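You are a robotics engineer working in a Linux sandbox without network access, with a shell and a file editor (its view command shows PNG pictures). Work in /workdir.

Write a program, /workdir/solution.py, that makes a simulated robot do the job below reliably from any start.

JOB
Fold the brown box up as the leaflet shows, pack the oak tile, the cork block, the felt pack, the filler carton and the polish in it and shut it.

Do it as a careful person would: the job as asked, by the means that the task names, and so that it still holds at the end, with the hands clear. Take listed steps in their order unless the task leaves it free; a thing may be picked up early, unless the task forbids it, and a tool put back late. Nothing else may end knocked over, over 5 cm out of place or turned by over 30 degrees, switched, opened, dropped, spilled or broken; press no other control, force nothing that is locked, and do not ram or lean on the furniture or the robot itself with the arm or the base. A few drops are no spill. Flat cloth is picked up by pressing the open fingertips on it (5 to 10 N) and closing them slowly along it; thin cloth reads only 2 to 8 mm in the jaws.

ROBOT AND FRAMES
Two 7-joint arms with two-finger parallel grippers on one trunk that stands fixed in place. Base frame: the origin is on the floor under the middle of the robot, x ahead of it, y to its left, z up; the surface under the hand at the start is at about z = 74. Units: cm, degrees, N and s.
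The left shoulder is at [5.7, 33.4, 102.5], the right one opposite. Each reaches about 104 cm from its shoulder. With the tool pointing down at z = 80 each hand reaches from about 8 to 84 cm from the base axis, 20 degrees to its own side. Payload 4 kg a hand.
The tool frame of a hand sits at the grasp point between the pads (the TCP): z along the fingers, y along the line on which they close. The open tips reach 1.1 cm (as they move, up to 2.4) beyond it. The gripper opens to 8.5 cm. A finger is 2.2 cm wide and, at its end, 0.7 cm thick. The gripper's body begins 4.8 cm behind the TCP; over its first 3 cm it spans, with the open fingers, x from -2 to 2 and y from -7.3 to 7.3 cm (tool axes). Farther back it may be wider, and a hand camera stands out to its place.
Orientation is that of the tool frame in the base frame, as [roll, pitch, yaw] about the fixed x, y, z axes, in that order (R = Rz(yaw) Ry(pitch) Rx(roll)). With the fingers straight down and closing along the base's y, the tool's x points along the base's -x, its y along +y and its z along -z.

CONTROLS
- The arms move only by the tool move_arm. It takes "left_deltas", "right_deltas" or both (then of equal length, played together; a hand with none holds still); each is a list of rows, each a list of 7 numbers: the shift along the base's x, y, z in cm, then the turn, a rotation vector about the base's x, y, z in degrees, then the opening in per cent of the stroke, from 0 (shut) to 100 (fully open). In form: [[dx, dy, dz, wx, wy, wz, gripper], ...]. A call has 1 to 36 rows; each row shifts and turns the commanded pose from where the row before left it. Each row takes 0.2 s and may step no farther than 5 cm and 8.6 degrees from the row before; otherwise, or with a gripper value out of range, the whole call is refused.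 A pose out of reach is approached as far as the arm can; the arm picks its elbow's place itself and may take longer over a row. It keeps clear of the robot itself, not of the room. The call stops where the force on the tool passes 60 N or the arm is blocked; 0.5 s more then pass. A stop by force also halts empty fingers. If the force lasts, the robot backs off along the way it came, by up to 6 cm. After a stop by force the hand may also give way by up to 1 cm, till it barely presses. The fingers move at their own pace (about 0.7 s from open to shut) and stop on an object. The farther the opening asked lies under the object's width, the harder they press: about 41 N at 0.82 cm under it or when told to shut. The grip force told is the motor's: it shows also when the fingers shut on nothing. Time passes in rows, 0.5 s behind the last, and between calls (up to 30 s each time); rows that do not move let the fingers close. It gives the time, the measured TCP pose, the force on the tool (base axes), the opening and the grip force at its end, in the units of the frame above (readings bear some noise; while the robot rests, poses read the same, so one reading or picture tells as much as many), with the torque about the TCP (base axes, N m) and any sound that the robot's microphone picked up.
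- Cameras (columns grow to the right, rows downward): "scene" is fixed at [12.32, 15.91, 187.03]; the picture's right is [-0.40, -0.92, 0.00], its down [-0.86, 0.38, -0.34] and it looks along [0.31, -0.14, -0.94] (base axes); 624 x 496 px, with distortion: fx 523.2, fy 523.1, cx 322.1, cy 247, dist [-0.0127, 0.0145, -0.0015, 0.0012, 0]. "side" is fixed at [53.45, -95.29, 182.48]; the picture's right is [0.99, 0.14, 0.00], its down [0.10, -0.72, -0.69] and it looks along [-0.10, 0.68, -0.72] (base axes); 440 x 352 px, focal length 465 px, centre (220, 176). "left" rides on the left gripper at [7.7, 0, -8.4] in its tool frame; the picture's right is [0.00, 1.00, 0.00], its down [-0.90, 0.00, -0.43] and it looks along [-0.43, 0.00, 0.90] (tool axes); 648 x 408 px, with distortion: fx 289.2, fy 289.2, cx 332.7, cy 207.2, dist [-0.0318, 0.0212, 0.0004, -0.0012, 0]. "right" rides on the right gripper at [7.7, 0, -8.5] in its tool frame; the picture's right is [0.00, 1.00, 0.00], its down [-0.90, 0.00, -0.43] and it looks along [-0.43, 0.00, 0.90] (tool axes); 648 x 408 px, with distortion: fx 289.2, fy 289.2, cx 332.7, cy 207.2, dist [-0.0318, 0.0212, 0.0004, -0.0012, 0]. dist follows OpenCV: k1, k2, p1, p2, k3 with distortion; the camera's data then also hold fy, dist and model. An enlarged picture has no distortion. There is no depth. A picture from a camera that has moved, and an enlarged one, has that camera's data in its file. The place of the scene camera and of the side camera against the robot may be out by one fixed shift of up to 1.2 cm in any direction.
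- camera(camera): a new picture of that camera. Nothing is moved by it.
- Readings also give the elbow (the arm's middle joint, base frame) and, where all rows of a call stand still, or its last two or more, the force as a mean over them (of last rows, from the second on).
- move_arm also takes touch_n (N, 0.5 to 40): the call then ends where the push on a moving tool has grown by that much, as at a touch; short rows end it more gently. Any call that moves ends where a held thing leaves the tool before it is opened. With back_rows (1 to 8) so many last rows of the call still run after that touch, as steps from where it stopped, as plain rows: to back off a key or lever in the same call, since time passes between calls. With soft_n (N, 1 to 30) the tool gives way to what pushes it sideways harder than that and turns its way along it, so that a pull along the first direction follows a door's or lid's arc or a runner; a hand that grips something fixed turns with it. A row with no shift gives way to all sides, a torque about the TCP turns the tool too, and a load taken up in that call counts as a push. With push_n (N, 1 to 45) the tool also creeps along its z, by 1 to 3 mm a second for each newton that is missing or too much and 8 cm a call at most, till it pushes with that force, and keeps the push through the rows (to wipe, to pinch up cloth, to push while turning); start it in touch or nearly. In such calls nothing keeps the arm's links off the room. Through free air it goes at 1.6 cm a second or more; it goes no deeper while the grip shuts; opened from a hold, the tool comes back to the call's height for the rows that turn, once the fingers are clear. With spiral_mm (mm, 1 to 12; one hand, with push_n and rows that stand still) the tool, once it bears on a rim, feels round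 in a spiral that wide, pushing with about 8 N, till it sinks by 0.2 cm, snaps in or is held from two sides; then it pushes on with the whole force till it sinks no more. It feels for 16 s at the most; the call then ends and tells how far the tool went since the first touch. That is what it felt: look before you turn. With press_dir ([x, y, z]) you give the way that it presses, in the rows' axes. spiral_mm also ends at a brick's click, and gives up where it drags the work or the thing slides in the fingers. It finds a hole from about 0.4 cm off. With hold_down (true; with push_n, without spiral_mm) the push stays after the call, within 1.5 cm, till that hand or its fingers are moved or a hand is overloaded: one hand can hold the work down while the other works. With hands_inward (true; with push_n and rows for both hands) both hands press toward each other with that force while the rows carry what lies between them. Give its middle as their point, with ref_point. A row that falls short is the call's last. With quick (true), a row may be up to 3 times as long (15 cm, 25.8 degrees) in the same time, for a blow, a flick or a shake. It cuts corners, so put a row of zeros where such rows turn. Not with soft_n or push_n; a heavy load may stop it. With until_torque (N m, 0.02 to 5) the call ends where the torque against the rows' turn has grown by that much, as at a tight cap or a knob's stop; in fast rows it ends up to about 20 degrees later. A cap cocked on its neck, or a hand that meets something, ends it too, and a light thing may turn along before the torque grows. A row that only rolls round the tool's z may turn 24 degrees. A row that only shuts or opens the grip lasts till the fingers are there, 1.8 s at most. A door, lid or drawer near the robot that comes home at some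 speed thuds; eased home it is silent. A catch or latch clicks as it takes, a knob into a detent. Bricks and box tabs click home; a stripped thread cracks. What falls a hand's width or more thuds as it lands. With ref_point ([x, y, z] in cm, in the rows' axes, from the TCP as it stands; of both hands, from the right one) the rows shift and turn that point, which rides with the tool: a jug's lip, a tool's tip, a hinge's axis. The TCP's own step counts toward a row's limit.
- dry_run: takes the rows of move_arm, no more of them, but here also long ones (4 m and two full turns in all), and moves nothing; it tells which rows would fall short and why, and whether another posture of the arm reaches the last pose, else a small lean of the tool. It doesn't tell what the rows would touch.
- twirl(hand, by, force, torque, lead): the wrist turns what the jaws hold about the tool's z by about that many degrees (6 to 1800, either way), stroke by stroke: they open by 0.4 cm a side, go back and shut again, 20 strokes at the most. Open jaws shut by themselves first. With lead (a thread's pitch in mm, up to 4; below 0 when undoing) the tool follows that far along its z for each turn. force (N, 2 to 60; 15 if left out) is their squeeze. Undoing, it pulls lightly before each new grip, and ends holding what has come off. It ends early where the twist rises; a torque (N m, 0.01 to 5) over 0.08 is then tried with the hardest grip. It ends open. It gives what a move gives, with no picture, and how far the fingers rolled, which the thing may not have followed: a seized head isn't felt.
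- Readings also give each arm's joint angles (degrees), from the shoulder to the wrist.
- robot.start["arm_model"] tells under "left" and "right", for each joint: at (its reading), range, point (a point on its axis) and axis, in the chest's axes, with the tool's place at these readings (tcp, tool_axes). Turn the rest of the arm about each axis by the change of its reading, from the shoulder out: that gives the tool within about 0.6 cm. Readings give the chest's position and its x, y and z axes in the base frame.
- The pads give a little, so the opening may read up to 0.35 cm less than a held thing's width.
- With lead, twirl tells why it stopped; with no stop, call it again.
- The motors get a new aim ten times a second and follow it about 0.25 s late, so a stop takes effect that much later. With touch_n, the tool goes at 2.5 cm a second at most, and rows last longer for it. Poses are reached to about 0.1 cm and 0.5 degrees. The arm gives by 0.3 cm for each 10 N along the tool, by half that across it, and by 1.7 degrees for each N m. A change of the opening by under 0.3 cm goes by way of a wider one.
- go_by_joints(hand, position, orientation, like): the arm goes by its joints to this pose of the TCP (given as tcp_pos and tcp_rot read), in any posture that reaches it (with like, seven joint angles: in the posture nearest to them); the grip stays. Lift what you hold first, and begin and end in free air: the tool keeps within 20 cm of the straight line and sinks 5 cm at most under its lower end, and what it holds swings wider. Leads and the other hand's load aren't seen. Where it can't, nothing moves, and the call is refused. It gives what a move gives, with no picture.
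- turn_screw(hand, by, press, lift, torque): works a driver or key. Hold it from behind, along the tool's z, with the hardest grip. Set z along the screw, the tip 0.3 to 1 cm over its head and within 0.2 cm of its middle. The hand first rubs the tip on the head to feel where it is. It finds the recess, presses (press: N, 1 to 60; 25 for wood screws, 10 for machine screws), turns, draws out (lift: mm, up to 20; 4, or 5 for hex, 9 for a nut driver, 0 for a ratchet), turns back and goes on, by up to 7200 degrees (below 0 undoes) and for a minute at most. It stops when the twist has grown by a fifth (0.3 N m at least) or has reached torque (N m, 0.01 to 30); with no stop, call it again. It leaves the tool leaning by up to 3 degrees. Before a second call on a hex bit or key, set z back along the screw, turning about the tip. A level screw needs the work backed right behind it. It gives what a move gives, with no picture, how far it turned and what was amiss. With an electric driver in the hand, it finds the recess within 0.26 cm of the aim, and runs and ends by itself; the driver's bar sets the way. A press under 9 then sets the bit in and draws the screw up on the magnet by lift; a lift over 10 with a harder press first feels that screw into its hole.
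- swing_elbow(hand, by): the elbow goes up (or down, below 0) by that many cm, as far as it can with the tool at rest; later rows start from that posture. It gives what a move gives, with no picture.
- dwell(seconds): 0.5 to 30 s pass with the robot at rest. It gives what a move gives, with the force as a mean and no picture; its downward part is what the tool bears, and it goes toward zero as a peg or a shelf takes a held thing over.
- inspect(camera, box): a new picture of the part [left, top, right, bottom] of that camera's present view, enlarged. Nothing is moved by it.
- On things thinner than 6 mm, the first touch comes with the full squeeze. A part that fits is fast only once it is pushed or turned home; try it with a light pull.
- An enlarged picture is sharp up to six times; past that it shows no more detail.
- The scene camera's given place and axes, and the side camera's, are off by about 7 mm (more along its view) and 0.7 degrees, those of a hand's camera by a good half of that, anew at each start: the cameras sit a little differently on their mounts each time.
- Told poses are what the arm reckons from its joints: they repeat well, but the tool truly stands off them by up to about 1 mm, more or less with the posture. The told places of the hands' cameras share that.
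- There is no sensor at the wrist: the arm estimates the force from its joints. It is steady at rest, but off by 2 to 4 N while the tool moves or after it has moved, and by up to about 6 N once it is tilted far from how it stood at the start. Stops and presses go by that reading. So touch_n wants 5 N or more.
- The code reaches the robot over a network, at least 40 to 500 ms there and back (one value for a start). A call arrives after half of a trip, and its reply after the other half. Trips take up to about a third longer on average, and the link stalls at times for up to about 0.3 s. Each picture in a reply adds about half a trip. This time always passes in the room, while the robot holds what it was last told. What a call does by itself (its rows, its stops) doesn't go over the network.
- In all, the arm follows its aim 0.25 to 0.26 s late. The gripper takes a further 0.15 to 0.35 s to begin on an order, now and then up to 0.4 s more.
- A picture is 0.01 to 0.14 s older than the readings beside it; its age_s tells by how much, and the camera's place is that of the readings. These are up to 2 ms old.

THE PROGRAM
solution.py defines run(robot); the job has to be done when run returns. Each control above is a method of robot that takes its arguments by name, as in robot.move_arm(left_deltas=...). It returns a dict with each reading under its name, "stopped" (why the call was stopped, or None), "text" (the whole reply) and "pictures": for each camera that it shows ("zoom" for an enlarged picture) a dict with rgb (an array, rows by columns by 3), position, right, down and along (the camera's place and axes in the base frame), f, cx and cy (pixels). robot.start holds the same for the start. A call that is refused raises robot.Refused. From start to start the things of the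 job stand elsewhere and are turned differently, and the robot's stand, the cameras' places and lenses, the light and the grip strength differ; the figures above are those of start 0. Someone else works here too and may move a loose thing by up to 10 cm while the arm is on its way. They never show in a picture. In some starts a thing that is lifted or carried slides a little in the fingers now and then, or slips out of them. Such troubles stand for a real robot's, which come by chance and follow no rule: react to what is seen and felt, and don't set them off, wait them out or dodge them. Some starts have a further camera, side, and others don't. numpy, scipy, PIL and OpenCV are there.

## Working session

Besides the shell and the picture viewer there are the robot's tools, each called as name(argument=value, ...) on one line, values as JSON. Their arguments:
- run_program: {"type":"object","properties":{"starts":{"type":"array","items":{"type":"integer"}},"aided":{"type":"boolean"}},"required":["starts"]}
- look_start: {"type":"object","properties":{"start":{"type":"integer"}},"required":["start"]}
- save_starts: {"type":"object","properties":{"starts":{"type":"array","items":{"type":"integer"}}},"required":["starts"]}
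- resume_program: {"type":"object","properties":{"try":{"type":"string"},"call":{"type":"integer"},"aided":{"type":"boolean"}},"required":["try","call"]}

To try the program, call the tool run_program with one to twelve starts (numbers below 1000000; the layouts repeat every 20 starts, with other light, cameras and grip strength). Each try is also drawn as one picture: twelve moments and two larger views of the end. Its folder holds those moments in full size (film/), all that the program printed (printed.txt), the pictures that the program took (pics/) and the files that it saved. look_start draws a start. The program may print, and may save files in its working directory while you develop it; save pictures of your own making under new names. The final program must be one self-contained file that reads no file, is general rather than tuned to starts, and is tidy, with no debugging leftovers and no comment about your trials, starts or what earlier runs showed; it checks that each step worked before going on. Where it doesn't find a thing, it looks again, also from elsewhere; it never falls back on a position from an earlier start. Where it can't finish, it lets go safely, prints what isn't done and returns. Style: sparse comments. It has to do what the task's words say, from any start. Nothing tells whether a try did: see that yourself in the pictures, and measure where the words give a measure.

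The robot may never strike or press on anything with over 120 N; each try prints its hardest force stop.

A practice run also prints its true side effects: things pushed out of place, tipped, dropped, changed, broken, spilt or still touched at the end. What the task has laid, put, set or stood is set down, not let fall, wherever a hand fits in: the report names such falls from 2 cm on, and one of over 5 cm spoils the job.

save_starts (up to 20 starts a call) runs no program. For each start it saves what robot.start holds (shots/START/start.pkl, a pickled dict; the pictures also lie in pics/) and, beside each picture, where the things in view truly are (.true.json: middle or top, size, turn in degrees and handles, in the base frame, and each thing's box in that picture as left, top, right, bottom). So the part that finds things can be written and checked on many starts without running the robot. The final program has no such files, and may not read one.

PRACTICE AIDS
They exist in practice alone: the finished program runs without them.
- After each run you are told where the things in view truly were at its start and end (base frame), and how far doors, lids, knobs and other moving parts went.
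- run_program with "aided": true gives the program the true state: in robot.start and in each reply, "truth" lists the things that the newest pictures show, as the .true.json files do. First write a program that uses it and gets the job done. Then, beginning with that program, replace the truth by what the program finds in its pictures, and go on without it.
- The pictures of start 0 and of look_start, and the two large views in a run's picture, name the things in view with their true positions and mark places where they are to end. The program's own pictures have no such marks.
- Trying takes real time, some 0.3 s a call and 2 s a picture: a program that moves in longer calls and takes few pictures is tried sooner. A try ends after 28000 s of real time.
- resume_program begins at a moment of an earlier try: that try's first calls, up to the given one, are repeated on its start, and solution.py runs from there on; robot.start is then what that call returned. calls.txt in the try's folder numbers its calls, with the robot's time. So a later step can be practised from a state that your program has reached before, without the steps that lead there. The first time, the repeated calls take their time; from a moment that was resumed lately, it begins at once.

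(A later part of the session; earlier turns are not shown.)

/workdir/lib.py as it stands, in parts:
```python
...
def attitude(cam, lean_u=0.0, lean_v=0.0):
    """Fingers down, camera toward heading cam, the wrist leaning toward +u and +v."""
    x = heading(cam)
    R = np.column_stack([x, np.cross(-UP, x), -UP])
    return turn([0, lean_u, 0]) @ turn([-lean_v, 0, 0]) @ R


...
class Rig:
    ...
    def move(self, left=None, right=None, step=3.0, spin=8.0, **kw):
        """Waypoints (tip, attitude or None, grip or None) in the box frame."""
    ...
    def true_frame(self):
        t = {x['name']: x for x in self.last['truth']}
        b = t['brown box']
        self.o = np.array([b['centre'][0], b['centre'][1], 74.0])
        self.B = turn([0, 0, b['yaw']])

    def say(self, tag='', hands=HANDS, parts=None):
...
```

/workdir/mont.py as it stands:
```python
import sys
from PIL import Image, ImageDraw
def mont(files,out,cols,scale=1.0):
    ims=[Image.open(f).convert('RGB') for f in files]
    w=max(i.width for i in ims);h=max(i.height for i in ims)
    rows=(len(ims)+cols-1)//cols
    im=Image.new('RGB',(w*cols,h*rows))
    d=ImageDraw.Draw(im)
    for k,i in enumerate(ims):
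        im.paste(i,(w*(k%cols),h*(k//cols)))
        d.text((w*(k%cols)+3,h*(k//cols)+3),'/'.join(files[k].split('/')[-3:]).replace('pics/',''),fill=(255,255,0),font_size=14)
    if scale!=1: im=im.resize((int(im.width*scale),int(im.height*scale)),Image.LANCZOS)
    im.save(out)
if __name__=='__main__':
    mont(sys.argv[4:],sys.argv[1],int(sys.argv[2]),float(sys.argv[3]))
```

```bash
cd /workdir; P=runs/003_start6; grep -n "joint\|stopped\|^\[" $P/printed.txt | head; cat $P/calls.txt | head -8; python3 mont.py my/m.png 2 1 $P/pics/019_left.png $P/pics/020_right.png $P/pics/021_zoom.png $P/film/11*.png; python3 -c "
from PIL import Image; print(Image.open('$P/film.png').size); import glob; print(Image.open(glob.glob('$P/film/11*')[0]).size)"
```

```text
8:left_joint angles: [77.3, 33.5, 82.3, 106.1, -34.8, 72.5, -67.7]
16:right_joint angles: [-6.7, 18.5, -44.0, 83.5, 12.8, 83.1, 142.7]
20:[46.2, 29.2, 39.2, 91.5, -36.1, 64.9, -92.5]
22:touch      t=32.3 l: tip[-16.81, 4.0, -0.02] err[0.0, 0.0, 0.0] F[1.5, 0.1, 2.8] r: tip[-4.51, -6.03, 2.98] err[-0.01, -0.03, -0.02] F[0.2, 0.6, -0.7]  STOP:stopped in row 17 (left hand): the force on the to box[0.0, 0.0, 0.1],-7,0
30:left_joint angles: [73.0, 54.0, 60.8, 114.8, -62.4, 52.8, -60.4]
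38:right_joint angles: [44.9, 45.6, 28.5, 97.0, -50.3, 44.5, -84.1]
40:left joints allow a turn about the tool's z of: [350.0, -120.0]
43:stopped in row 17 (left hand): the force on the tool changed by as much as was asked; the commanded pose now lies on the row's line, as far along as the tool got
1 1.8 s move_arm
2 13.6 s go_by_joints
3 26.2 s go_by_joints
4 28.2 s move_arm
5 32.3 s move_arm
6 33.5 s move_arm
7 34.7 s move_arm
8 35.9 s move_arm
(1280, 1000)
(640, 400)
Traceback (most recent call last):
  File "/workdir/mont.py", line 15, in <module>
    mont(sys.argv[4:],sys.argv[1],int(sys.argv[2]),float(sys.argv[3]))
    ~~~~^^^^^^^^^^^^^^^^^^^^^^^^^^^^^^^^^^^^^^^^^^^^^^^^^^^^^^^^^^^^^^
  File "/workdir/mont.py", line 4, in mont
    ims=[Image.open(f).convert('RGB') for f in files]
         ~~~~~~~~~~^^^
    fp = builtins.open(filename, "rb")
FileNotFoundError: [Errno 2] No such file or directory: 'runs/003_start6/pics/019_left.png'
```

View /workdir/my/m.png

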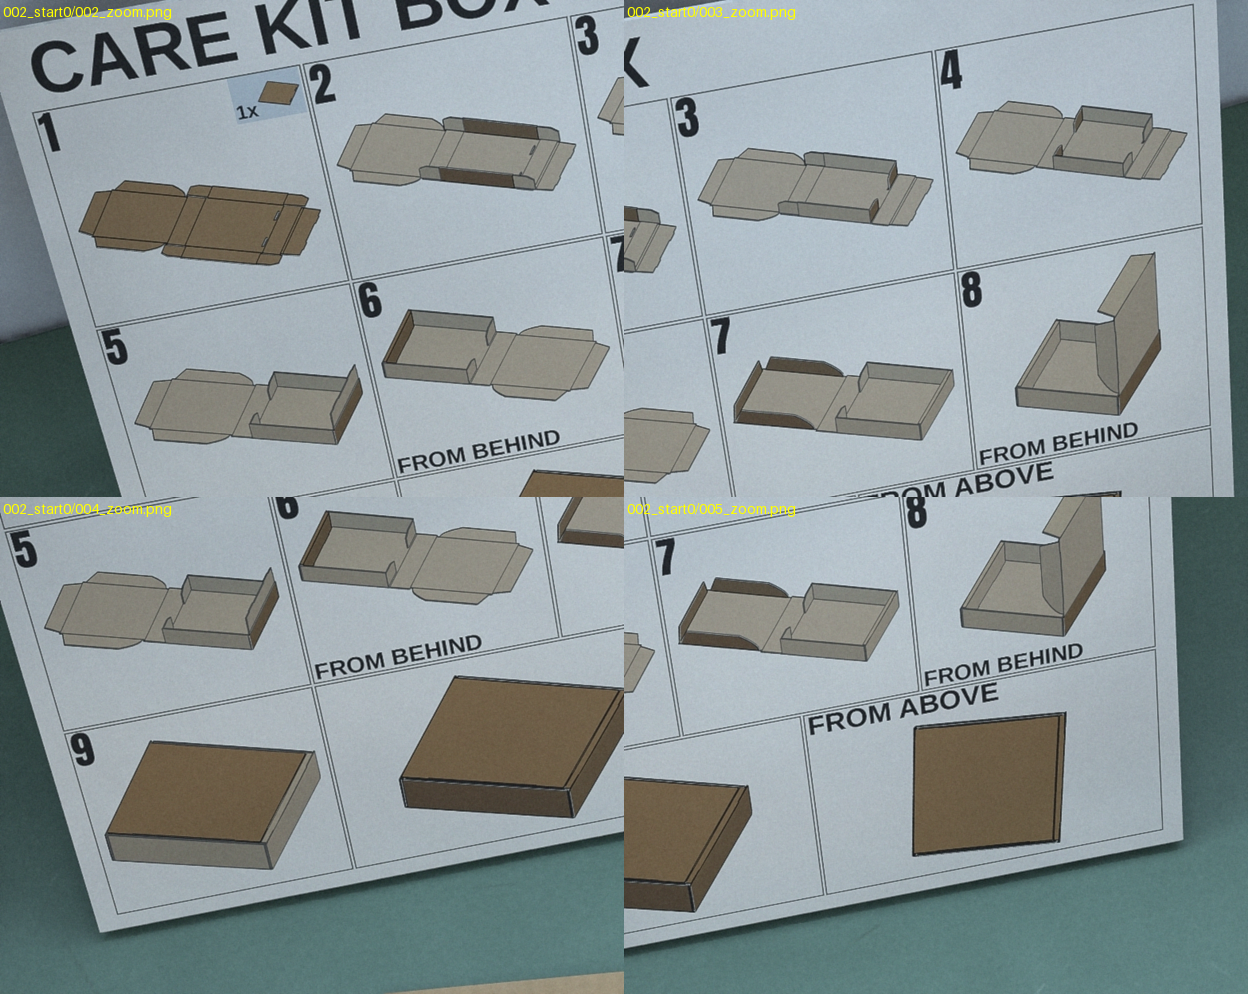

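```bash
cd /workdir; cat > last.py <<'EOF'
# usage: last.py cols scale [slice a:b:c] [run prefix]  -> my/m.png from the latest run's pictures
import sys,glob,os
from mont import mont
if os.path.exists('my/m.png'): os.remove('my/m.png')
run=sorted(glob.glob('runs/'+(sys.argv[4] if len(sys.argv)>4 else '')+'*'))[-1]
fs=[f for f in sorted(glob.glob(run+'/pics/*.png')) if not os.path.basename(f).startswith('000')]
print(run,len(fs))
if len(sys.argv)>3:
    a=sys.argv[3]
    fs=fs[slice(*[int(x) if x else None for x in a.split(':')])] if ':' in a else [fs[int(x)] for x in a.split(',')]
mont(fs,'my/m.png',int(sys.argv[1]),float(sys.argv[2]))
EOF
ls runs/003_start6/pics; python3 last.py 3 0.9
```

```text
000_left.json
000_left.png
000_right.json
000_right.png
000_scene.json
000_scene.png
000_side.json
000_side.png
024_left.json
024_left.png
025_right.json
025_right.png
026_zoom.json
026_zoom.png
runs/003_start6 3
```

View /workdir/my/m.png

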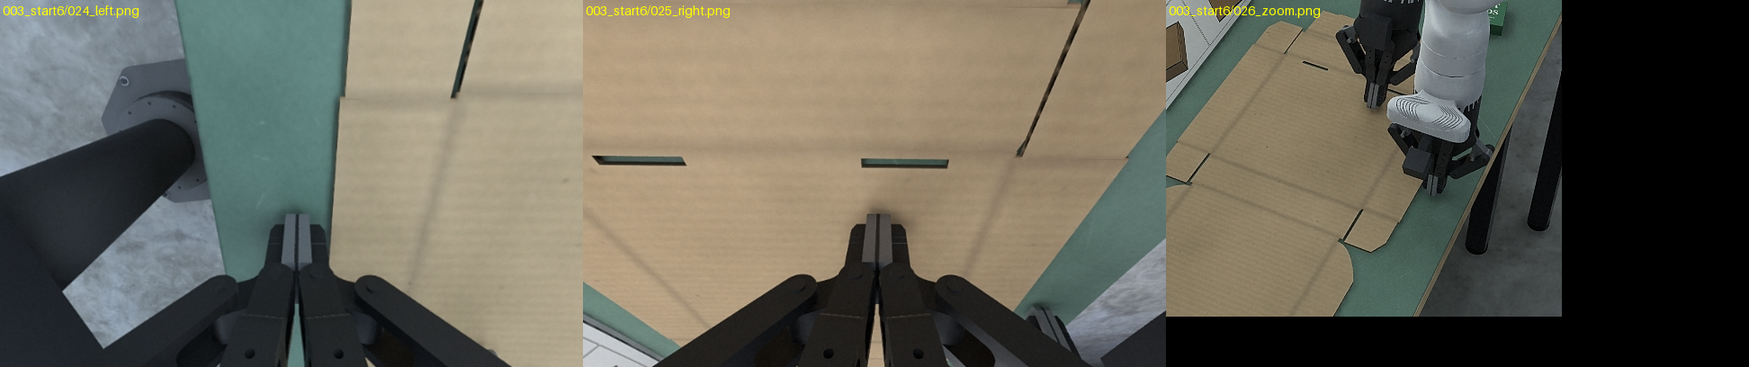

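```bash
cd /workdir; cat > e1.py <<'EOF'
def run(robot):
    g=Rig(robot); g.true_frame()
    AL=attitude(90,0,0); AR=attitude(-90,0,-15)
    g.move(left=[([-16.8,4,0.5],AL)],right=[([-4.5,-6,1],AR)])
    g.move(left=[([-16.3,4,0.07],AL)],right=[([-4.5,-6,-0.4],AR)],step=0.4); g.say('down')
    for u in (-15.9,-15.7,-15.5,-15.3):
        g.move(left=[([u,4,0.07],)]*3); g.say('in')
    r=15.3-0.75-10.15
    for a in (5,10,20,30,45,60):
        g.move(left=[([-10.15-0.75-r*np.cos(np.radians(a)),4,0.07+r*np.sin(np.radians(a))],)]*3,step=0.5); g.say(f'arc{a}',['left'])
        if a in (20,60): g.last=robot.camera(camera='left'); g.say('pic',[])
    g.move(left=[([-15,4,3.5],)]*3,step=0.5); g.say('rel',['left'])
    g.move(left=[([-16.5,4,3.5],)]*3,step=0.5); g.say('rel',['left'])
    for i in range(2):
        g.last=robot.dwell(seconds=5); g.say('dw',[])
    g.last=robot.camera(camera='left'); g.say('pic',[])
EOF
cat lib.py e1.py > solution.py
```

```text
(no output)
```

resume_program(try="003_start6", call=4, aided=true)

```text
start 6: the program crashed; ended at 39 s after 10 calls; force stops 0; side effects: kit box is still touched; picture: runs/004_start6/film.png
truly, at the start (base frame, cm): brown box middle [56.0, 3.6, 74.1], turned -7.0 degrees; oak tile middle [70.5, 50.8, 74.9], turned 162.0 degrees; brown box inside top [56.0, 3.8, 74.3], turned -7.0 degrees; cork block middle [50.4, 53.1, 74.9], turned 1.0 degrees; felt pack middle [41.2, -23.9, 74.9], turned -175.0 degrees; filler carton middle [61.7, -33.3, 74.8], turned -79.0 degrees; polish middle [43.1, -35.5, 74.9], turned -130.0 degrees; brown box left lid wing middle [47.8, 31.0, 74.1], turned to 0.0 degrees (shut 90.0, open 0.0); brown box lid middle [59.3, 29.2, 74.1], turned to 0.0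 degrees (shut 90.0, open 0.0); brown box left back ear middle [45.2, 18.2, 74.1], turned to 0.0 degrees (shut 90.0, open 0.0); brown box left front ear middle [41.8, -7.9, 74.1], turned to -0.0 degrees (shut 90.0, open 0.0); brown box back wall middle [57.7, 16.7, 74.1], turned to -0.0 degrees (shut 90.0, open 0.0); brown box inner wall middle [53.7, -14.9, 74.1], turned to 0.0 degrees (shut 90.0, open 0.0); brown box lid flap middle [60.8, 41.2, 74.1], turned to 0.0 degrees (shut 90.0, open 0.0); brown box wall top middle [54.0, -12.1, 74.1], turned to 0.0 degrees (shut 90.0, open 0.0); brown box front wall middle [54.4, -9.4, 74.1], turned to -0.0 degrees (shut 90.0, open 0.0)
truly, at the end (base frame, cm): brown box middle [56.0, 3.7, 74.1], turned -7.0 degrees; oak tile middle [70.5, 50.8, 74.9], turned 162.0 degrees; brown box inside top [56.1, 3.8, 74.3], turned -7.0 degrees; cork block middle [50.4, 53.1, 74.9], turned 1.0 degrees; felt pack middle [41.2, -23.9, 74.9], turned -175.0 degrees; filler carton middle [61.7, -33.3, 74.8], turned -79.0 degrees; polish middle [43.1, -35.5, 74.9], turned -130.0 degrees; brown box left side middle [43.5, 5.2, 74.1], turned to 0.0 degrees (shut 90.0, open 0.0); brown box front wall middle [54.4, -9.4, 74.1], turned to 0.0 degrees (shut 90.0, open 0.0); brown box left back ear middle [45.2, 18.2, 74.2], turned to 0.0 degrees (shut 90.0, open 0.0); brown box wall top middle [54.0, -12.1, 74.2], turned to -0.0 degrees (shut 90.0, open 0.0); brown box left front ear middle [41.9, -7.9, 74.2], turned to 0.0 degrees (shut 90.0, open 0.0); brown box inner wall middle [53.7, -14.9, 74.2], turned to -0.0 degrees (shut 90.0, open 0.0); brown box back wall middle [57.7, 16.7, 74.1], turned to 0.0 degrees (shut 90.0, open 0.0); brown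 box right front ear middle [66.9, -11.1, 74.1], turned to 0.0 degrees (shut 90.0, open 0.0); brown box right side middle [68.6, 2.1, 74.1], turned to 0.0 degrees (shut 90.0, open 0.0)
truly, parts that move: brown box left lid wing turns from 90 (shut) to 0 (open) degrees: 0 at the start, 0 to 0 on the way, 0 at the end; brown box lid turns from 90 (shut) to 0 (open) degrees: 0 at the start, 0 to 0 on the way, 0 at the end; brown box left back ear turns from 90 (shut) to 0 (open) degrees: 0 at the start, 0 to 0 on the way, 0 at the end; brown box left front ear turns from 90 (shut) to 0 (open) degrees: -0 at the start, -0 to -0 on the way, 0 at the end; brown box back wall turns from 90 (shut) to 0 (open) degrees: -0 at the start, -0 to -0 on the way, 0 at the end; brown box inner wall turns from 90 (shut) to 0 (open) degrees: 0 at the start, 0 to 0 on the way, -0 at the end; brown box lid flap turns from 90 (shut) to 0 (open) degrees: 0 at the start, 0 to 0 on the way, 0 at the end; brown box wall top turns from 90 (shut) to 0 (open) degrees: 0 at the start, 0 to 0 on the way, -0 at the end
down       t=30.5 l: tip[-16.33, 3.93, 0.18] err[-0.03, -0.07, 0.11] F[-0.1, 0.1, 0.7] r: tip[-4.58, -5.91, 0.53] err[-0.08, 0.09, 0.93] F[-4.3, -1.9, 15.3]  box[0.0, 0.0, 0.1],-7,0
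in         t=31.7 l: tip[-15.98, 3.96, 0.13] err[-0.08, -0.04, 0.06] F[0.7, 0.2, 1.6] r: tip[-4.58, -5.91, 0.53] err[-0.08, 0.09, 0.93] F[-4.0, -2.1, 15.2]  box[0.0, 0.0, 0.1],-7,0
in         t=32.9 l: tip[-15.8, 3.9, 0.15] err[-0.1, -0.1, 0.08] F[-1.4, 0.7, 0.8] r: tip[-4.58, -5.91, 0.53] err[-0.08, 0.09, 0.93] F[-3.9, -1.8, 15.2]  box[0.0, 0.0, 0.1],-7,0
in         t=34.1 l: tip[-15.55, 3.97, 0.19] err[-0.05, -0.03, 0.12] F[0.8, 1.0, 3.4] r: tip[-4.58, -5.91, 0.53] err[-0.08, 0.09, 0.93] F[-3.7, -1.7, 14.6]  box[0.0, 0.0, 0.1],-7,0
in         t=35.4 l: tip[-15.49, 3.91, 0.24] err[-0.19, -0.09, 0.17] F[-1.5, -0.4, 3.6] r: tip[-4.58, -5.91, 0.53] err[-0.08, 0.09, 0.93] F[-3.6, -1.5, 14.8]  box[0.0, 0.0, 0.1],-7,0
arc5       t=36.6 l: tip[-15.31, 3.97, 0.59] err[-0.03, -0.03, 0.14] F[0.4, 0.5, 0.0]  box[0.0, 0.0, 0.1],-7,0
arc10      t=37.8 l: tip[-15.27, 3.97, 0.92] err[-0.04, -0.03, 0.09] F[0.0, 0.8, 1.0]  box[0.0, 0.0, 0.1],-7,0
arc20      t=39.2 l: tip[-15.13, 3.9, 1.61] err[-0.1, -0.1, 0.04] F[0.0, 0.5, -0.1]  box[-0.0, 0.1, 0.1],-7,0
Traceback (most recent call last):
  File "solution.py", line 149, in run
    if a in (20,60): g.last=robot.camera(camera='left'); g.say('pic',[])
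                                                         ~~~~~^^^^^^^^^^
  File "solution.py", line 125, in say
    s = f"{tag:10s} t={self.last['time_s']:.1f} "
                       ~~~~~~~~~^^^^^^^^^^
KeyError: 'time_s'
```

```bash
cd /workdir; cat > e1.py <<'EOF'
def corner(A,d):
    # offset from the tip's middle to its leading lower edge along d, and its lowest z
    c=np.array([A@[x,y,0] for x in (-1.1,1.1) for y in (-0.7,0.7)])
    return (c@d).max(), c[:,2].min()
def run(robot):
    g=Rig(robot); g.true_frame()
    AR=attitude(-90,0,-15)
    g.move(right=[([-4.5,-6,1],AR)])
    g.move(right=[([-4.5,-6,-0.6],AR)],step=0.4); g.say('down')
    for cam,lean in ((90,0),(0,0),(90,-10),(0,-3),(45,-3)):
        AL=attitude(cam,lean,0)
        lead,low=corner(AL,np.array([1,0,0]))
        print('---',cam,lean,lead,low)
        g.move(left=[([-17.5,6,3],AL)])
        g.move(left=[([-15.7-lead,6,0.5-low],AL),([-15.7-lead,6,-0.2-low],AL)]+[([-15.7-lead,6,-0.2-low],AL)]*2,step=1); g.say('table',['left'])
        for u in (-15.1,-14.5):
            g.move(left=[([u-lead,6,-0.15-low],)]*3); g.say('in',['left'])
        r=14.5-10.15
        for a in (4,12):
            g.move(left=[([-10.15-lead-r*np.cos(np.radians(a)),6,-low+r*np.sin(np.radians(a))],)]*3,step=0.3); g.say(f'arc{a}',['left'])
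        g.move(left=[([-17.5,6,1],)]*3,step=0.5); g.say('rel',['left'])
        g.true_frame()
    robot.inspect(camera='left',box=[250,210,410,330])
EOF
cat lib.py e1.py > solution.py
```

```text
(no output)
```

resume_program(try="003_start6", call=4, aided=true)

```text
start 6: the program ran to its end; ended at 88 s after 38 calls; force stops 0; side effects: kit box is still touched; picture: runs/005_start6/film.png
truly, at the start (base frame, cm): brown box middle [56.0, 3.6, 74.1], turned -7.0 degrees; oak tile middle [70.5, 50.8, 74.9], turned 162.0 degrees; brown box inside top [56.0, 3.8, 74.3], turned -7.0 degrees; cork block middle [50.4, 53.1, 74.9], turned 1.0 degrees; felt pack middle [41.2, -23.9, 74.9], turned -175.0 degrees; filler carton middle [61.7, -33.3, 74.8], turned -79.0 degrees; polish middle [43.1, -35.5, 74.9], turned -130.0 degrees; brown box left lid wing middle [47.8, 31.0, 74.1], turned to 0.0 degrees (shut 90.0, open 0.0); brown box lid middle [59.3, 29.2, 74.1], turned to 0.0 degrees (shut 90.0, open 0.0); brown box left back ear middle [45.2, 18.2, 74.1], turned to 0.0 degrees (shut 90.0, open 0.0); brown box left front ear middle [41.8, -7.9, 74.1], turned to -0.0 degrees (shut 90.0, open 0.0); brown box back wall middle [57.7, 16.7, 74.1], turned to -0.0 degrees (shut 90.0, open 0.0); brown box inner wall middle [53.7, -14.9, 74.1], turned to 0.0 degrees (shut 90.0, open 0.0); brown box lid flap middle [60.8, 41.2, 74.1], turned to 0.0 degrees (shut 90.0, open 0.0); brown box wall top middle [54.0, -12.1, 74.1], turned to 0.0 degrees (shut 90.0, open 0.0); brown box front wall middle [54.4, -9.4, 74.1], turned to -0.0 degrees (shut 90.0, open 0.0)
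truly, at the end (base frame, cm): brown box middle [56.5, 3.6, 74.1], turned -9.0 degrees; oak tile middle [70.5, 50.8, 74.9], turned 162.0 degrees; brown box inside top [56.5, 3.8, 74.3], turned -9.0 degrees; cork block middle [50.4, 53.1, 74.9], turned 1.0 degrees; felt pack middle [41.2, -23.9, 74.9], turned -175.0 degrees; filler carton middle [61.7, -33.3, 74.8], turned -79.0 degrees; polish middle [43.1, -35.5, 74.9], turned -130.0 degrees; brown box front wall middle [54.6, -9.4, 74.2], turned to 0.0 degrees (shut 90.0, open 0.0); brown box left side middle [44.0, 5.5, 74.1], turned to 0.0 degrees (shut 90.0, open 0.0); brown box left back ear middle [46.0, 18.4, 74.2], turned to 0.1 degrees (shut 90.0, open 0.0); brown box left front ear middle [42.1, -7.6, 74.2], turned to 0.0 degrees (shut 90.0, open 0.0); brown box wall top middle [54.2, -12.1, 74.2], turned to -0.0 degrees (shut 90.0, open 0.0); brown box inner wall middle [53.8, -14.9, 74.2], turned to -0.0 degrees (shut 90.0, open 0.0); brown box right front ear middle [67.0, -11.4, 74.2], turned to 0.0 degrees (shut 90.0, open 0.0); brown box right side middle [69.0, 1.7, 74.2], turned to 0.0 degrees (shut 90.0, open 0.0); brown box back wall middle [58.5, 16.6, 74.1], turned to 0.0 degrees (shut 90.0, open 0.0)
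truly, parts that move: brown box left lid wing turns from 90 (shut) to 0 (open) degrees: 0 at the start, 0 to 0 on the way, 0 at the end; brown box lid turns from 90 (shut) to 0 (open) degrees: 0 at the start, 0 to 0 on the way, 0 at the end; brown box left back ear turns from 90 (shut) to 0 (open) degrees: 0 at the start, 0 to 0.1 on the way, 0.1 at the end; brown box left front ear turns from 90 (shut) to 0 (open) degrees: -0 at the start, -0 to -0 on the way, 0 at the end; brown box back wall turns from 90 (shut) to 0 (open) degrees: -0 at the start, -0 to -0 on the way, 0 at the end; brown box inner wall turns from 90 (shut) to 0 (open) degrees: 0 at the start, 0 to 0 on the way, -0 at the end; brown box lid flap turns from 90 (shut) to 0 (open) degrees: 0 at the start, 0 to 0 on the way, 0 at the end; brown box wall top turns from 90 (shut) to 0 (open) degrees: 0 at the start, 0 to 0 on the way, -0 at the end
 tip[-15.84, 6.05, 0.31] err[-0.25, 0.05, 0.01] F[-4.0, 0.8, -3.1]  box[0.2, -0.1, 0.1],-8,0 ls=4
arc12      t=51.0 l: tip[-15.53, 6.02, 1.07] err[-0.02, 0.02, 0.17] F[1.0, -1.0, 0.5]  box[0.2, -0.1, 0.1],-8,0 ls=1
rel        t=52.8 l: tip[-17.52, 6.03, 1.18] err[-0.02, 0.03, 0.18] F[2.3, 1.3, 0.3]  box[0.2, -0.1, 0.1],-8,0 ls=1
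--- 90 -10 0.6893654271085458 -0.12155372436685123
table      t=57.7 l: tip[-16.47, 6.08, 0.05] err[-0.08, 0.08, 0.12] F[1.8, -1.1, 1.9]  box[0.0, 0.0, 0.1],-8,0 ls=1
in         t=58.9 l: tip[-15.87, 6.05, 0.07] err[-0.08, 0.05, 0.09] F[0.4, 1.0, -0.3]  box[0.0, 0.0, 0.1],-8,0 ls=1
in         t=60.1 l: tip[-15.23, 6.07, 0.21] err[-0.04, 0.07, 0.23] F[0.3, 0.9, 2.0]  box[0.0, 0.0, 0.1],-8,0
arc4       t=61.5 l: tip[-15.21, 6.05, 0.57] err[-0.03, 0.05, 0.14] F[1.1, 0.8, 0.2]  box[0.0, 0.0, 0.1],-8,0
arc12      t=63.2 l: tip[-15.14, 6.01, 1.14] err[-0.04, 0.01, 0.11] F[0.5, 0.5, -1.1]  box[0.0, 0.0, 0.1],-8,0
rel        t=65.2 l: tip[-17.53, 6.05, 1.11] err[-0.03, 0.05, 0.11] F[2.1, 0.7, 1.3]  box[0.0, 0.0, 0.1],-8,0
--- 0 -3 1.0984924882300313 -0.05756955186723822
table      t=70.0 l: tip[-16.97, 6.11, 0.02] err[-0.17, 0.11, 0.17] F[1.2, -0.7, 1.9]  box[0.0, 0.0, 0.1],-8,0
in         t=71.3 l: tip[-16.38, 6.13, 0.04] err[-0.18, 0.13, 0.14] F[-0.4, 0.5, 0.9]  box[0.0, 0.0, 0.1],-8,0
in         t=72.5 l: tip[-16.09, 6.12, 0.07] err[-0.5, 0.12, 0.16] F[-5.2, 2.1, 2.3]  box[0.0, 0.0, 0.1],-8,0
arc4       t=73.9 l: tip[-15.98, 6.17, 0.38] err[-0.39, 0.17, 0.02] F[-2.6, 0.5, -1.1]  box[0.1, 0.0, 0.1],-9,0 ls=3
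arc12      t=75.6 l: tip[-15.68, 6.11, 1.08] err[-0.18, 0.11, 0.12] F[0.3, 0.5, -0.2]  box[0.1, 0.0, 0.1],-9,0 ls=1
rel        t=77.4 l: tip[-17.62, 6.1, 1.1] err[-0.12, 0.1, 0.1] F[2.7, 0.1, -0.3]  box[0.1, 0.0, 0.1],-9,0 ls=1
--- 45 -3 1.271047888652627 -0.06661279720668242
table      t=81.0 l: tip[-17.14, 6.1, 0.02] err[-0.17, 0.1, 0.16] F[0.9, 0.9, 3.7]  box[0.0, 0.0, 0.1],-9,0 ls=1
in         t=82.2 l: tip[-16.55, 6.17, 0.01] err[-0.18, 0.17, 0.1] F[1.4, -0.5, 1.3]  box[0.0, 0.0, 0.1],-9,0 ls=1
in         t=83.4 l: tip[-16.04, 6.06, 0.2] err[-0.27, 0.06, 0.29] F[-3.5, -0.3, 4.7]  box[0.0, 0.0, 0.1],-9,0
arc4       t=84.8 l: tip[-15.89, 6.15, 0.5] err[-0.13, 0.15, 0.13] F[1.0, 0.4, -0.2]  box[0.0, 0.0, 0.1],-9,0
arc12      t=86.5 l: tip[-15.85, 6.17, 1.05] err[-0.18, 0.17, 0.08] F[1.5, 1.3, -0.4]  box[0.0, 0.0, 0.1],-9,0
rel        t=88.3 l: tip[-17.66, 6.12, 1.14] err[-0.16, 0.12, 0.14] F[2.3, 1.0, 0.6]  box[0.0, 0.0, 0.1],-9,0
```

```bash
cd /workdir; head -22 $(ls -d runs/* | tail -1)/printed.txt; python3 last.py 1 1
```

```text
down       t=30.5 l: tip[-16.77, 4.01, 3.0] err[-0.01, -0.03, 0.08] F[0.8, 0.2, -0.5] r: tip[-4.51, -5.85, 0.54] err[-0.01, 0.15, 1.14] F[-5.8, -2.7, 19.8]  box[0.1, 0.1, 0.1],-7,0
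--- 90 0 0.7000000000000001 0.0
table      t=33.1 l: tip[-16.48, 5.99, -0.02] err[-0.08, -0.01, 0.18] F[0.8, 2.0, 3.9]  box[0.1, 0.1, 0.1],-7,0
in         t=34.3 l: tip[-15.91, 5.93, -0.02] err[-0.11, -0.07, 0.13] F[0.5, 0.5, 1.3]  box[0.1, 0.1, 0.1],-7,0
in         t=35.6 l: tip[-15.46, 5.99, -0.03] err[-0.26, -0.01, 0.12] F[-3.9, 0.1, 1.8]  box[0.2, 0.1, 0.1],-7,0
arc4       t=37.0 l: tip[-15.38, 6.03, 0.28] err[-0.19, 0.03, -0.02] F[-3.1, 0.8, -2.0]  box[0.2, 0.1, 0.1],-7,0 ls=3
arc12      t=38.6 l: tip[-15.2, 5.97, 1.02] err[-0.09, -0.03, 0.12] F[0.1, 0.3, -0.8]  box[0.2, 0.1, 0.1],-7,0 ls=1
rel        t=40.6 l: tip[-17.58, 5.96, 1.06] err[-0.08, -0.04, 0.06] F[1.6, -0.3, 0.4]  box[0.2, 0.1, 0.1],-7,0 ls=1
--- 0 0 1.1 0.0
table      t=45.5 l: tip[-16.83, 6.01, -0.04] err[-0.03, 0.01, 0.16] F[2.2, -1.2, 3.6]  box[0.0, 0.0, 0.1],-7,0 ls=1
in         t=46.7 l: tip[-16.27, 6.06, 0.0] err[-0.07, 0.06, 0.15] F[0.5, -0.4, 1.6]  box[0.0, 0.0, 0.1],-7,0 ls=1
in         t=47.9 l: tip[-15.89, 6.07, 0.01] err[-0.29, 0.07, 0.16] F[-4.3, -0.4, 1.2]  box[0.2, -0.1, 0.1],-8,0
arc4       t=49.4 l: tip[-15.84, 6.05, 0.31] err[-0.25, 0.05, 0.01] F[-4.0, 0.8, -3.1]  box[0.2, -0.1, 0.1],-8,0 ls=4
arc12      t=51.0 l: tip[-15.53, 6.02, 1.07] err[-0.02, 0.02, 0.17] F[1.0, -1.0, 0.5]  box[0.2, -0.1, 0.1],-8,0 ls=1
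rel        t=52.8 l: tip[-17.52, 6.03, 1.18] err[-0.02, 0.03, 0.18] F[2.3, 1.3, 0.3]  box[0.2, -0.1, 0.1],-8,0 ls=1
--- 90 -10 0.6893654271085458 -0.12155372436685123
table      t=57.7 l: tip[-16.47, 6.08, 0.05] err[-0.08, 0.08, 0.12] F[1.8, -1.1, 1.9]  box[0.0, 0.0, 0.1],-8,0 ls=1
in         t=58.9 l: tip[-15.87, 6.05, 0.07] err[-0.08, 0.05, 0.09] F[0.4, 1.0, -0.3]  box[0.0, 0.0, 0.1],-8,0 ls=1
in         t=60.1 l: tip[-15.23, 6.07, 0.21] err[-0.04, 0.07, 0.23] F[0.3, 0.9, 2.0]  box[0.0, 0.0, 0.1],-8,0
arc4       t=61.5 l: tip[-15.21, 6.05, 0.57] err[-0.03, 0.05, 0.14] F[1.1, 0.8, 0.2]  box[0.0, 0.0, 0.1],-8,0
arc12      t=63.2 l: tip[-15.14, 6.01, 1.14] err[-0.04, 0.01, 0.11] F[0.5, 0.5, -1.1]  box[0.0, 0.0, 0.1],-8,0
rel        t=65.2 l: tip[-17.53, 6.05, 1.11] err[-0.03, 0.05, 0.11] F[2.1, 0.7, 1.3]  box[0.0, 0.0, 0.1],-8,0
runs/005_start6 1
```

View /workdir/my/m.png

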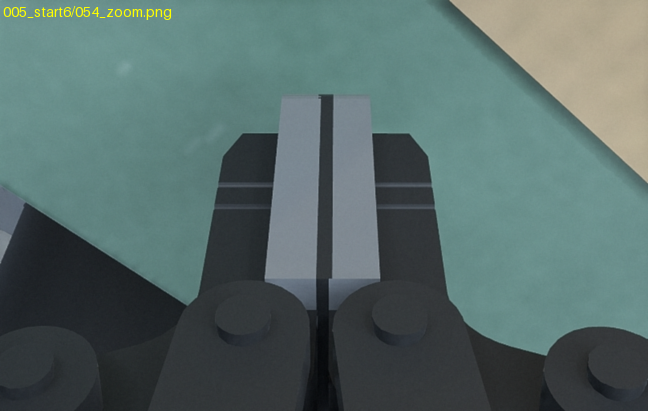

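```bash
cd /workdir; cat > e1.py <<'EOF'
def run(robot):
    g=Rig(robot); g.true_frame()
    AR=attitude(0,12,-10)
    AL=attitude(90,0,0); lead=0.72
    g.move(right=[([2,-1,3],AR,100)],left=[([-16.5,2,1],AL)])
    g.move(right=[([2,-1,3],attitude(0,10,0))])
    g.move(right=[([2,-1,-0.5],),([2,-1,-2.1],)],step=0.6); g.say('down')
    g.move(left=[([-16.5,2,-0.2],)]*2)
    for u in (-14.7,-14.3,-14.0):
        g.move(left=[([u-lead,2,-0.15],)]*3); g.say('in')
    r=14.0-10.15
    for a in (4,12,20,30):
        g.move(left=[([-10.15-lead-4.92*np.cos(np.radians(a))+4.92-r,2,4.92*np.sin(np.radians(a))],)]*3,step=0.3); g.say(f'arc{a}',['left'])
    g.move(left=[([-17.5,2,2.5],)]*3,step=0.5); g.say('rel',['left'])
    for i in range(2):
        g.last=robot.dwell(seconds=5); g.say('dw',[])
    robot.camera(camera='left')
EOF
cat lib.py e1.py > solution.py
```

```text
(no output)
```

resume_program(try="003_start6", call=4, aided=true)

```text
start 6: the program ran to its end; ended at 59 s after 15 calls; force stops 0; side effects: kit box is still touched; picture: runs/006_start6/film.png
truly, at the start (base frame, cm): brown box middle [56.0, 3.6, 74.1], turned -7.0 degrees; oak tile middle [70.5, 50.8, 74.9], turned 162.0 degrees; brown box inside top [56.0, 3.8, 74.3], turned -7.0 degrees; cork block middle [50.4, 53.1, 74.9], turned 1.0 degrees; felt pack middle [41.2, -23.9, 74.9], turned -175.0 degrees; filler carton middle [61.7, -33.3, 74.8], turned -79.0 degrees; polish middle [43.1, -35.5, 74.9], turned -130.0 degrees; brown box left lid wing middle [47.8, 31.0, 74.1], turned to 0.0 degrees (shut 90.0, open 0.0); brown box lid middle [59.3, 29.2, 74.1], turned to 0.0 degrees (shut 90.0, open 0.0); brown box left back ear middle [45.2, 18.2, 74.1],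 turned to 0.0 degrees (shut 90.0, open 0.0); brown box left front ear middle [41.8, -7.9, 74.1], turned to -0.0 degrees (shut 90.0, open 0.0); brown box back wall middle [57.7, 16.7, 74.1], turned to -0.0 degrees (shut 90.0, open 0.0); brown box inner wall middle [53.7, -14.9, 74.1], turned to 0.0 degrees (shut 90.0, open 0.0); brown box lid flap middle [60.8, 41.2, 74.1], turned to 0.0 degrees (shut 90.0, open 0.0); brown box wall top middle [54.0, -12.1, 74.1], turned to 0.0 degrees (shut 90.0, open 0.0); brown box front wall middle [54.4, -9.4, 74.1], turned to -0.0 degrees (shut 90.0, open 0.0)
truly, at the end (base frame, cm): brown box middle [56.5, 3.7, 74.1], turned -7.0 degrees; oak tile middle [70.5, 50.8, 74.9], turned 162.0 degrees; brown box inside top [56.5, 3.9, 74.3], turned -7.0 degrees; cork block middle [50.4, 53.1, 74.9], turned 1.0 degrees; felt pack middle [41.2, -23.9, 74.9], turned -175.0 degrees; filler carton middle [61.7, -33.3, 74.8], turned -79.0 degrees; polish middle [43.1, -35.5, 74.9], turned -130.0 degrees; brown box left side middle [44.0, 5.3, 74.2], turned to 0.1 degrees (shut 90.0, open 0.0); brown box right side middle [69.0, 2.1, 74.2], turned to 0.0 degrees (shut 90.0, open 0.0); brown box front wall middle [54.8, -9.3, 74.1], turned to 0.0 degrees (shut 90.0, open 0.0); brown box left back ear middle [45.7, 18.3, 74.2], turned to 0.0 degrees (shut 90.0, open 0.0); brown box back wall middle [58.2, 16.7, 74.1], turned to 0.0 degrees (shut 90.0, open 0.0); brown box wall top middle [54.5, -12.1, 74.2], turned to -0.0 degrees (shut 90.0, open 0.0); brown box left front ear middle [42.3, -7.8, 74.2], turned to 0.0 degrees (shut 90.0, open 0.0); brown box right back ear middle [70.7, 15.1, 74.2], turned to 0.0 degrees (shut 90.0, open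 0.0); brown box inner wall middle [54.1, -14.8, 74.2], turned to -0.0 degrees (shut 90.0, open 0.0)
truly, parts that move: brown box left lid wing turns from 90 (shut) to 0 (open) degrees: 0 at the start, 0 to 0 on the way, 0 at the end; brown box lid turns from 90 (shut) to 0 (open) degrees: 0 at the start, 0 to 0 on the way, 0 at the end; brown box left back ear turns from 90 (shut) to 0 (open) degrees: 0 at the start, 0 to 0 on the way, 0 at the end; brown box left front ear turns from 90 (shut) to 0 (open) degrees: -0 at the start, -0 to -0 on the way, 0 at the end; brown box back wall turns from 90 (shut) to 0 (open) degrees: -0 at the start, -0 to -0 on the way, 0 at the end; brown box inner wall turns from 90 (shut) to 0 (open) degrees: 0 at the start, 0 to 0 on the way, -0 at the end; brown box lid flap turns from 90 (shut) to 0 (open) degrees: 0 at the start, 0 to 0 on the way, 0 at the end; brown box wall top turns from 90 (shut) to 0 (open) degrees: 0 at the start, 0 to 0 on the way, -0 at the end
down       t=34.5 l: tip[-16.59, 1.91, 1.16] err[-0.09, -0.09, 0.16] F[1.4, 0.4, 1.6] r: tip[1.92, -1.03, -0.87] err[-0.08, -0.03, 1.23] F[-7.1, -3.8, 19.3]  box[-0.0, 0.1, 0.1],-7,0
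in         t=36.8 l: tip[-15.58, 1.92, -0.01] err[-0.16, -0.08, 0.14] F[-2.4, 0.1, 0.7] r: tip[1.99, -1.0, -0.87] err[-0.01, 0.0, 1.23] F[-6.4, -3.8, 18.7]  box[0.1, 0.1, 0.1],-7,0
in         t=38.0 l: tip[-15.34, 1.96, 0.01] err[-0.32, -0.04, 0.16] F[-6.5, 1.7, 3.1] r: tip[2.18, -0.92, -0.87] err[0.18, 0.08, 1.23] F[-3.6, -3.2, 16.1]  box[0.3, 0.1, 0.1],-7,0
in         t=39.3 l: tip[-15.18, 1.95, 0.01] err[-0.46, -0.05, 0.16] F[-8.7, 1.4, 3.8] r: tip[2.31, -0.93, -0.89] err[0.31, 0.07, 1.21] F[-1.5, -0.9, 14.8]  box[0.4, 0.1, 0.1],-7,0
arc4       t=40.7 l: tip[-15.13, 1.99, 0.37] err[-0.42, -0.01, 0.03] F[-6.4, 1.1, -1.5]  box[0.5, 0.2, 0.1],-7,0 ls=4
arc12      t=42.3 l: tip[-14.64, 1.92, 1.15] err[-0.03, -0.08, 0.13] F[0.2, 0.8, -0.4]  box[0.5, 0.2, 0.1],-7,0
arc20      t=44.0 l: tip[-14.44, 1.88, 1.83] err[-0.02, -0.12, 0.15] F[1.8, 0.5, 0.1]  box[0.5, 0.2, 0.1],-7,0
arc30      t=45.6 l: tip[-14.12, 1.97, 2.62] err[-0.06, -0.03, 0.16] F[0.6, -0.5, -0.8]  box[0.5, 0.2, 0.1],-7,0
rel        t=48.0 l: tip[-17.56, 1.92, 2.66] err[-0.06, -0.08, 0.16] F[1.5, 0.7, 0.2]  box[0.5, 0.2, 0.1],-7,0
dw         t=53.6  box[0.5, 0.2, 0.1],-7,0
dw         t=59.3  box[0.5, 0.2, 0.1],-7,0
```

```bash
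cd /workdir; cat > e1.py <<'EOF'
def run(robot):
    g=Rig(robot); g.true_frame()
    AR=attitude(0,0,0)
    AL=attitude(90,0,0); lead=0.72
    g.move(right=[([4,0,3],AR,100)],left=[([-16.5,0,1],AL)])
    g.move(right=[([4,0,-0.5],),([4,0,-2.6],)],step=0.6); g.say('down')
    def P(a,ov): return [-10.15-lead-(4.92-ov)*np.cos(np.radians(a)),0,(4.92-ov*0)*np.sin(np.radians(a))]
    g.move(left=[([-16.5,0,-0.2],)]*2)
    g.move(left=[(P(-2,1.2),)]*3,step=1); g.say('in')
    for a in (1,3,5,7,9,11,14):
        g.move(left=[(P(a,1.2),)]*3); g.say(f'arc{a}',['left'])
        if a in (3,7,11): robot.inspect(camera='left',box=[290,200,410,290])
    g.move(left=[([-17.5,0,1.5],)]); g.say('rel',['left'])
    g.move(left=[([-16.5,0,-0.2],)]*2); g.true_frame()
    g.move(left=[(P(-2,1.2),)]*2+[(P(a,1.2),) for a in (8,18,30)],step=1.2); g.say('fast')
    robot.inspect(camera='left',box=[290,200,410,290])
    g.move(left=[([-17.5,0,2.5],)]*3,step=0.5); g.say('rel',['left'])
    g.last=robot.dwell(seconds=5); g.say('dw',[])
EOF
cat lib.py e1.py > solution.py
```

```text
(no output)
```

resume_program(try="003_start6", call=4, aided=true)

```text
start 6: the program ran to its end; ended at 63 s after 20 calls; force stops 0; side effects: kit box is still touched; picture: runs/007_start6/film.png
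truly, at the start (base frame, cm): brown box middle [56.0, 3.6, 74.1], turned -7.0 degrees; oak tile middle [70.5, 50.8, 74.9], turned 162.0 degrees; brown box inside top [56.0, 3.8, 74.3], turned -7.0 degrees; cork block middle [50.4, 53.1, 74.9], turned 1.0 degrees; felt pack middle [41.2, -23.9, 74.9], turned -175.0 degrees; filler carton middle [61.7, -33.3, 74.8], turned -79.0 degrees; polish middle [43.1, -35.5, 74.9], turned -130.0 degrees; brown box left lid wing middle [47.8, 31.0, 74.1], turned to 0.0 degrees (shut 90.0, open 0.0); brown box lid middle [59.3, 29.2, 74.1], turned to 0.0 degrees (shut 90.0, open 0.0); brown box left back ear middle [45.2, 18.2, 74.1], turned to 0.0 degrees (shut 90.0, open 0.0); brown box left front ear middle [41.8, -7.9, 74.1], turned to -0.0 degrees (shut 90.0, open 0.0); brown box back wall middle [57.7, 16.7, 74.1], turned to -0.0 degrees (shut 90.0, open 0.0); brown box inner wall middle [53.7, -14.9, 74.1], turned to 0.0 degrees (shut 90.0, open 0.0); brown box lid flap middle [60.8, 41.2, 74.1], turned to 0.0 degrees (shut 90.0, open 0.0); brown box wall top middle [54.0, -12.1, 74.1], turned to 0.0 degrees (shut 90.0, open 0.0); brown box front wall middle [54.4, -9.4, 74.1], turned to -0.0 degrees (shut 90.0, open 0.0)
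truly, at the end (base frame, cm): brown box middle [56.8, 3.8, 74.1], turned -7.0 degrees; oak tile middle [70.5, 50.8, 74.9], turned 162.0 degrees; brown box inside top [56.9, 4.0, 74.3], turned -7.0 degrees; cork block middle [50.4, 53.1, 74.9], turned 1.0 degrees; felt pack middle [41.2, -23.9, 74.9], turned -175.0 degrees; filler carton middle [61.7, -33.3, 74.8], turned -79.0 degrees; polish middle [43.1, -35.5, 74.9], turned -130.0 degrees; brown box left side middle [44.3, 5.4, 74.2], turned to 0.1 degrees (shut 90.0, open 0.0); brown box right side middle [69.4, 2.2, 74.2], turned to 0.1 degrees (shut 90.0, open 0.0); brown box front wall middle [55.2, -9.2, 74.2], turned to 0.1 degrees (shut 90.0, open 0.0); brown box back wall middle [58.5, 16.8, 74.1], turned to 0.0 degrees (shut 90.0, open 0.0); brown box left front ear middle [42.7, -7.8, 74.2], turned to 0.0 degrees (shut 90.0, open 0.0); brown box left back ear middle [46.0, 18.4, 74.2], turned to 0.1 degrees (shut 90.0, open 0.0); brown box right front ear middle [67.7, -10.9, 74.2], turned to 0.2 degrees (shut 90.0, open 0.0); brown box right back ear middle [71.0, 15.2, 74.2], turned to 0.1 degrees (shut 90.0, open 0.0); brown box wall top middle [54.8, -12.0, 74.2], turned to -0.0 degrees (shut 90.0, open 0.0)
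truly, parts that move: brown box left lid wing turns from 90 (shut) to 0 (open) degrees: 0 at the start, 0 to 0 on the way, 0 at the end; brown box lid turns from 90 (shut) to 0 (open) degrees: 0 at the start, 0 to 0 on the way, 0 at the end; brown box left back ear turns from 90 (shut) to 0 (open) degrees: 0 at the start, 0 to 0.1 on the way, 0.1 at the end; brown box left front ear turns from 90 (shut) to 0 (open) degrees: -0 at the start, -0 to -0 on the way, 0 at the end; brown box back wall turns from 90 (shut) to 0 (open) degrees: -0 at the start, -0 to -0 on the way, 0 at the end; brown box inner wall turns from 90 (shut) to 0 (open) degrees: 0 at the start, 0 to 0 on the way, 0 at the end; brown box lid flap turns from 90 (shut) to 0 (open) degrees: 0 at the start, 0 to 0 on the way, 0 at the end; brown box wall top turns from 90 (shut) to 0 (open) degrees: 0 at the start, 0 to 0 on the way, -0 at the end
down       t=34.0 l: tip[-16.56, -0.04, 1.09] err[-0.06, -0.04, 0.09] F[1.3, 1.6, 2.0] r: tip[4.03, 0.13, -1.05] err[0.03, 0.13, 1.55] F[-7.1, -3.9, 20.3]  box[0.1, 0.1, 0.1],-7,0
in         t=36.5 l: tip[-15.17, -0.11, -0.03] err[-0.58, -0.11, 0.14] F[-9.2, 0.8, 5.9] r: tip[4.41, 0.14, -1.09] err[0.41, 0.14, 1.51] F[-2.1, -2.3, 19.0]  box[0.5, 0.2, 0.1],-7,0
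arc1       t=39.0 l: tip[-15.11, -0.14, -0.02] err[-0.52, -0.14, -0.11] F[-8.1, 0.0, 1.9]  box[0.5, 0.2, 0.1],-7,0
arc3       t=40.6 l: tip[-15.1, -0.13, 0.12] err[-0.52, -0.13, -0.14] F[-5.9, -1.3, -1.3]  box[0.5, 0.2, 0.1],-7,0 ls=2
arc5       t=42.4 l: tip[-15.08, -0.11, 0.26] err[-0.51, -0.11, -0.17] F[-5.6, -0.8, -1.0]  box[0.5, 0.2, 0.1],-7,0 ls=3
arc7       t=44.0 l: tip[-15.06, -0.12, 0.43] err[-0.5, -0.12, -0.17] F[-3.9, 0.4, -1.7]  box[0.6, 0.2, 0.1],-7,0 ls=5
arc9       t=45.9 l: tip[-15.03, -0.09, 0.61] err[-0.49, -0.09, -0.16] F[-3.6, -0.1, -2.9]  box[0.6, 0.2, 0.1],-7,0 ls=6
arc11      t=47.5 l: tip[-14.53, -0.13, 1.02] err[-0.01, -0.13, 0.08] F[1.0, -0.3, 0.6]  box[0.6, 0.2, 0.1],-7,0
arc14      t=48.9 l: tip[-14.52, -0.04, 1.26] err[-0.04, -0.04, 0.07] F[0.6, -0.0, -0.2]  box[0.6, 0.2, 0.1],-7,0
rel        t=49.9 l: tip[-17.53, -0.09, 1.56] err[-0.03, -0.09, 0.06] F[1.9, 0.2, 2.3]  box[0.6, 0.2, 0.1],-7,0
fast       t=54.7 l: tip[-14.14, -0.1, 2.48] err[-0.05, -0.1, 0.02] F[2.0, 1.0, 0.9] r: tip[4.12, 0.0, -1.1] err[0.7, 0.17, 1.5] F[3.1, -0.1, 18.0]  box[0.3, 0.1, 0.1],-7,0
rel        t=57.5 l: tip[-17.51, -0.1, 2.58] err[-0.01, -0.1, 0.08] F[2.7, -0.1, 0.6]  box[0.3, 0.1, 0.1],-7,0
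dw         t=63.1  box[0.2, 0.1, 0.1],-7,0
```

```bash
cd /workdir; python3 last.py 4 0.7
```

```text
runs/007_start6 4
```

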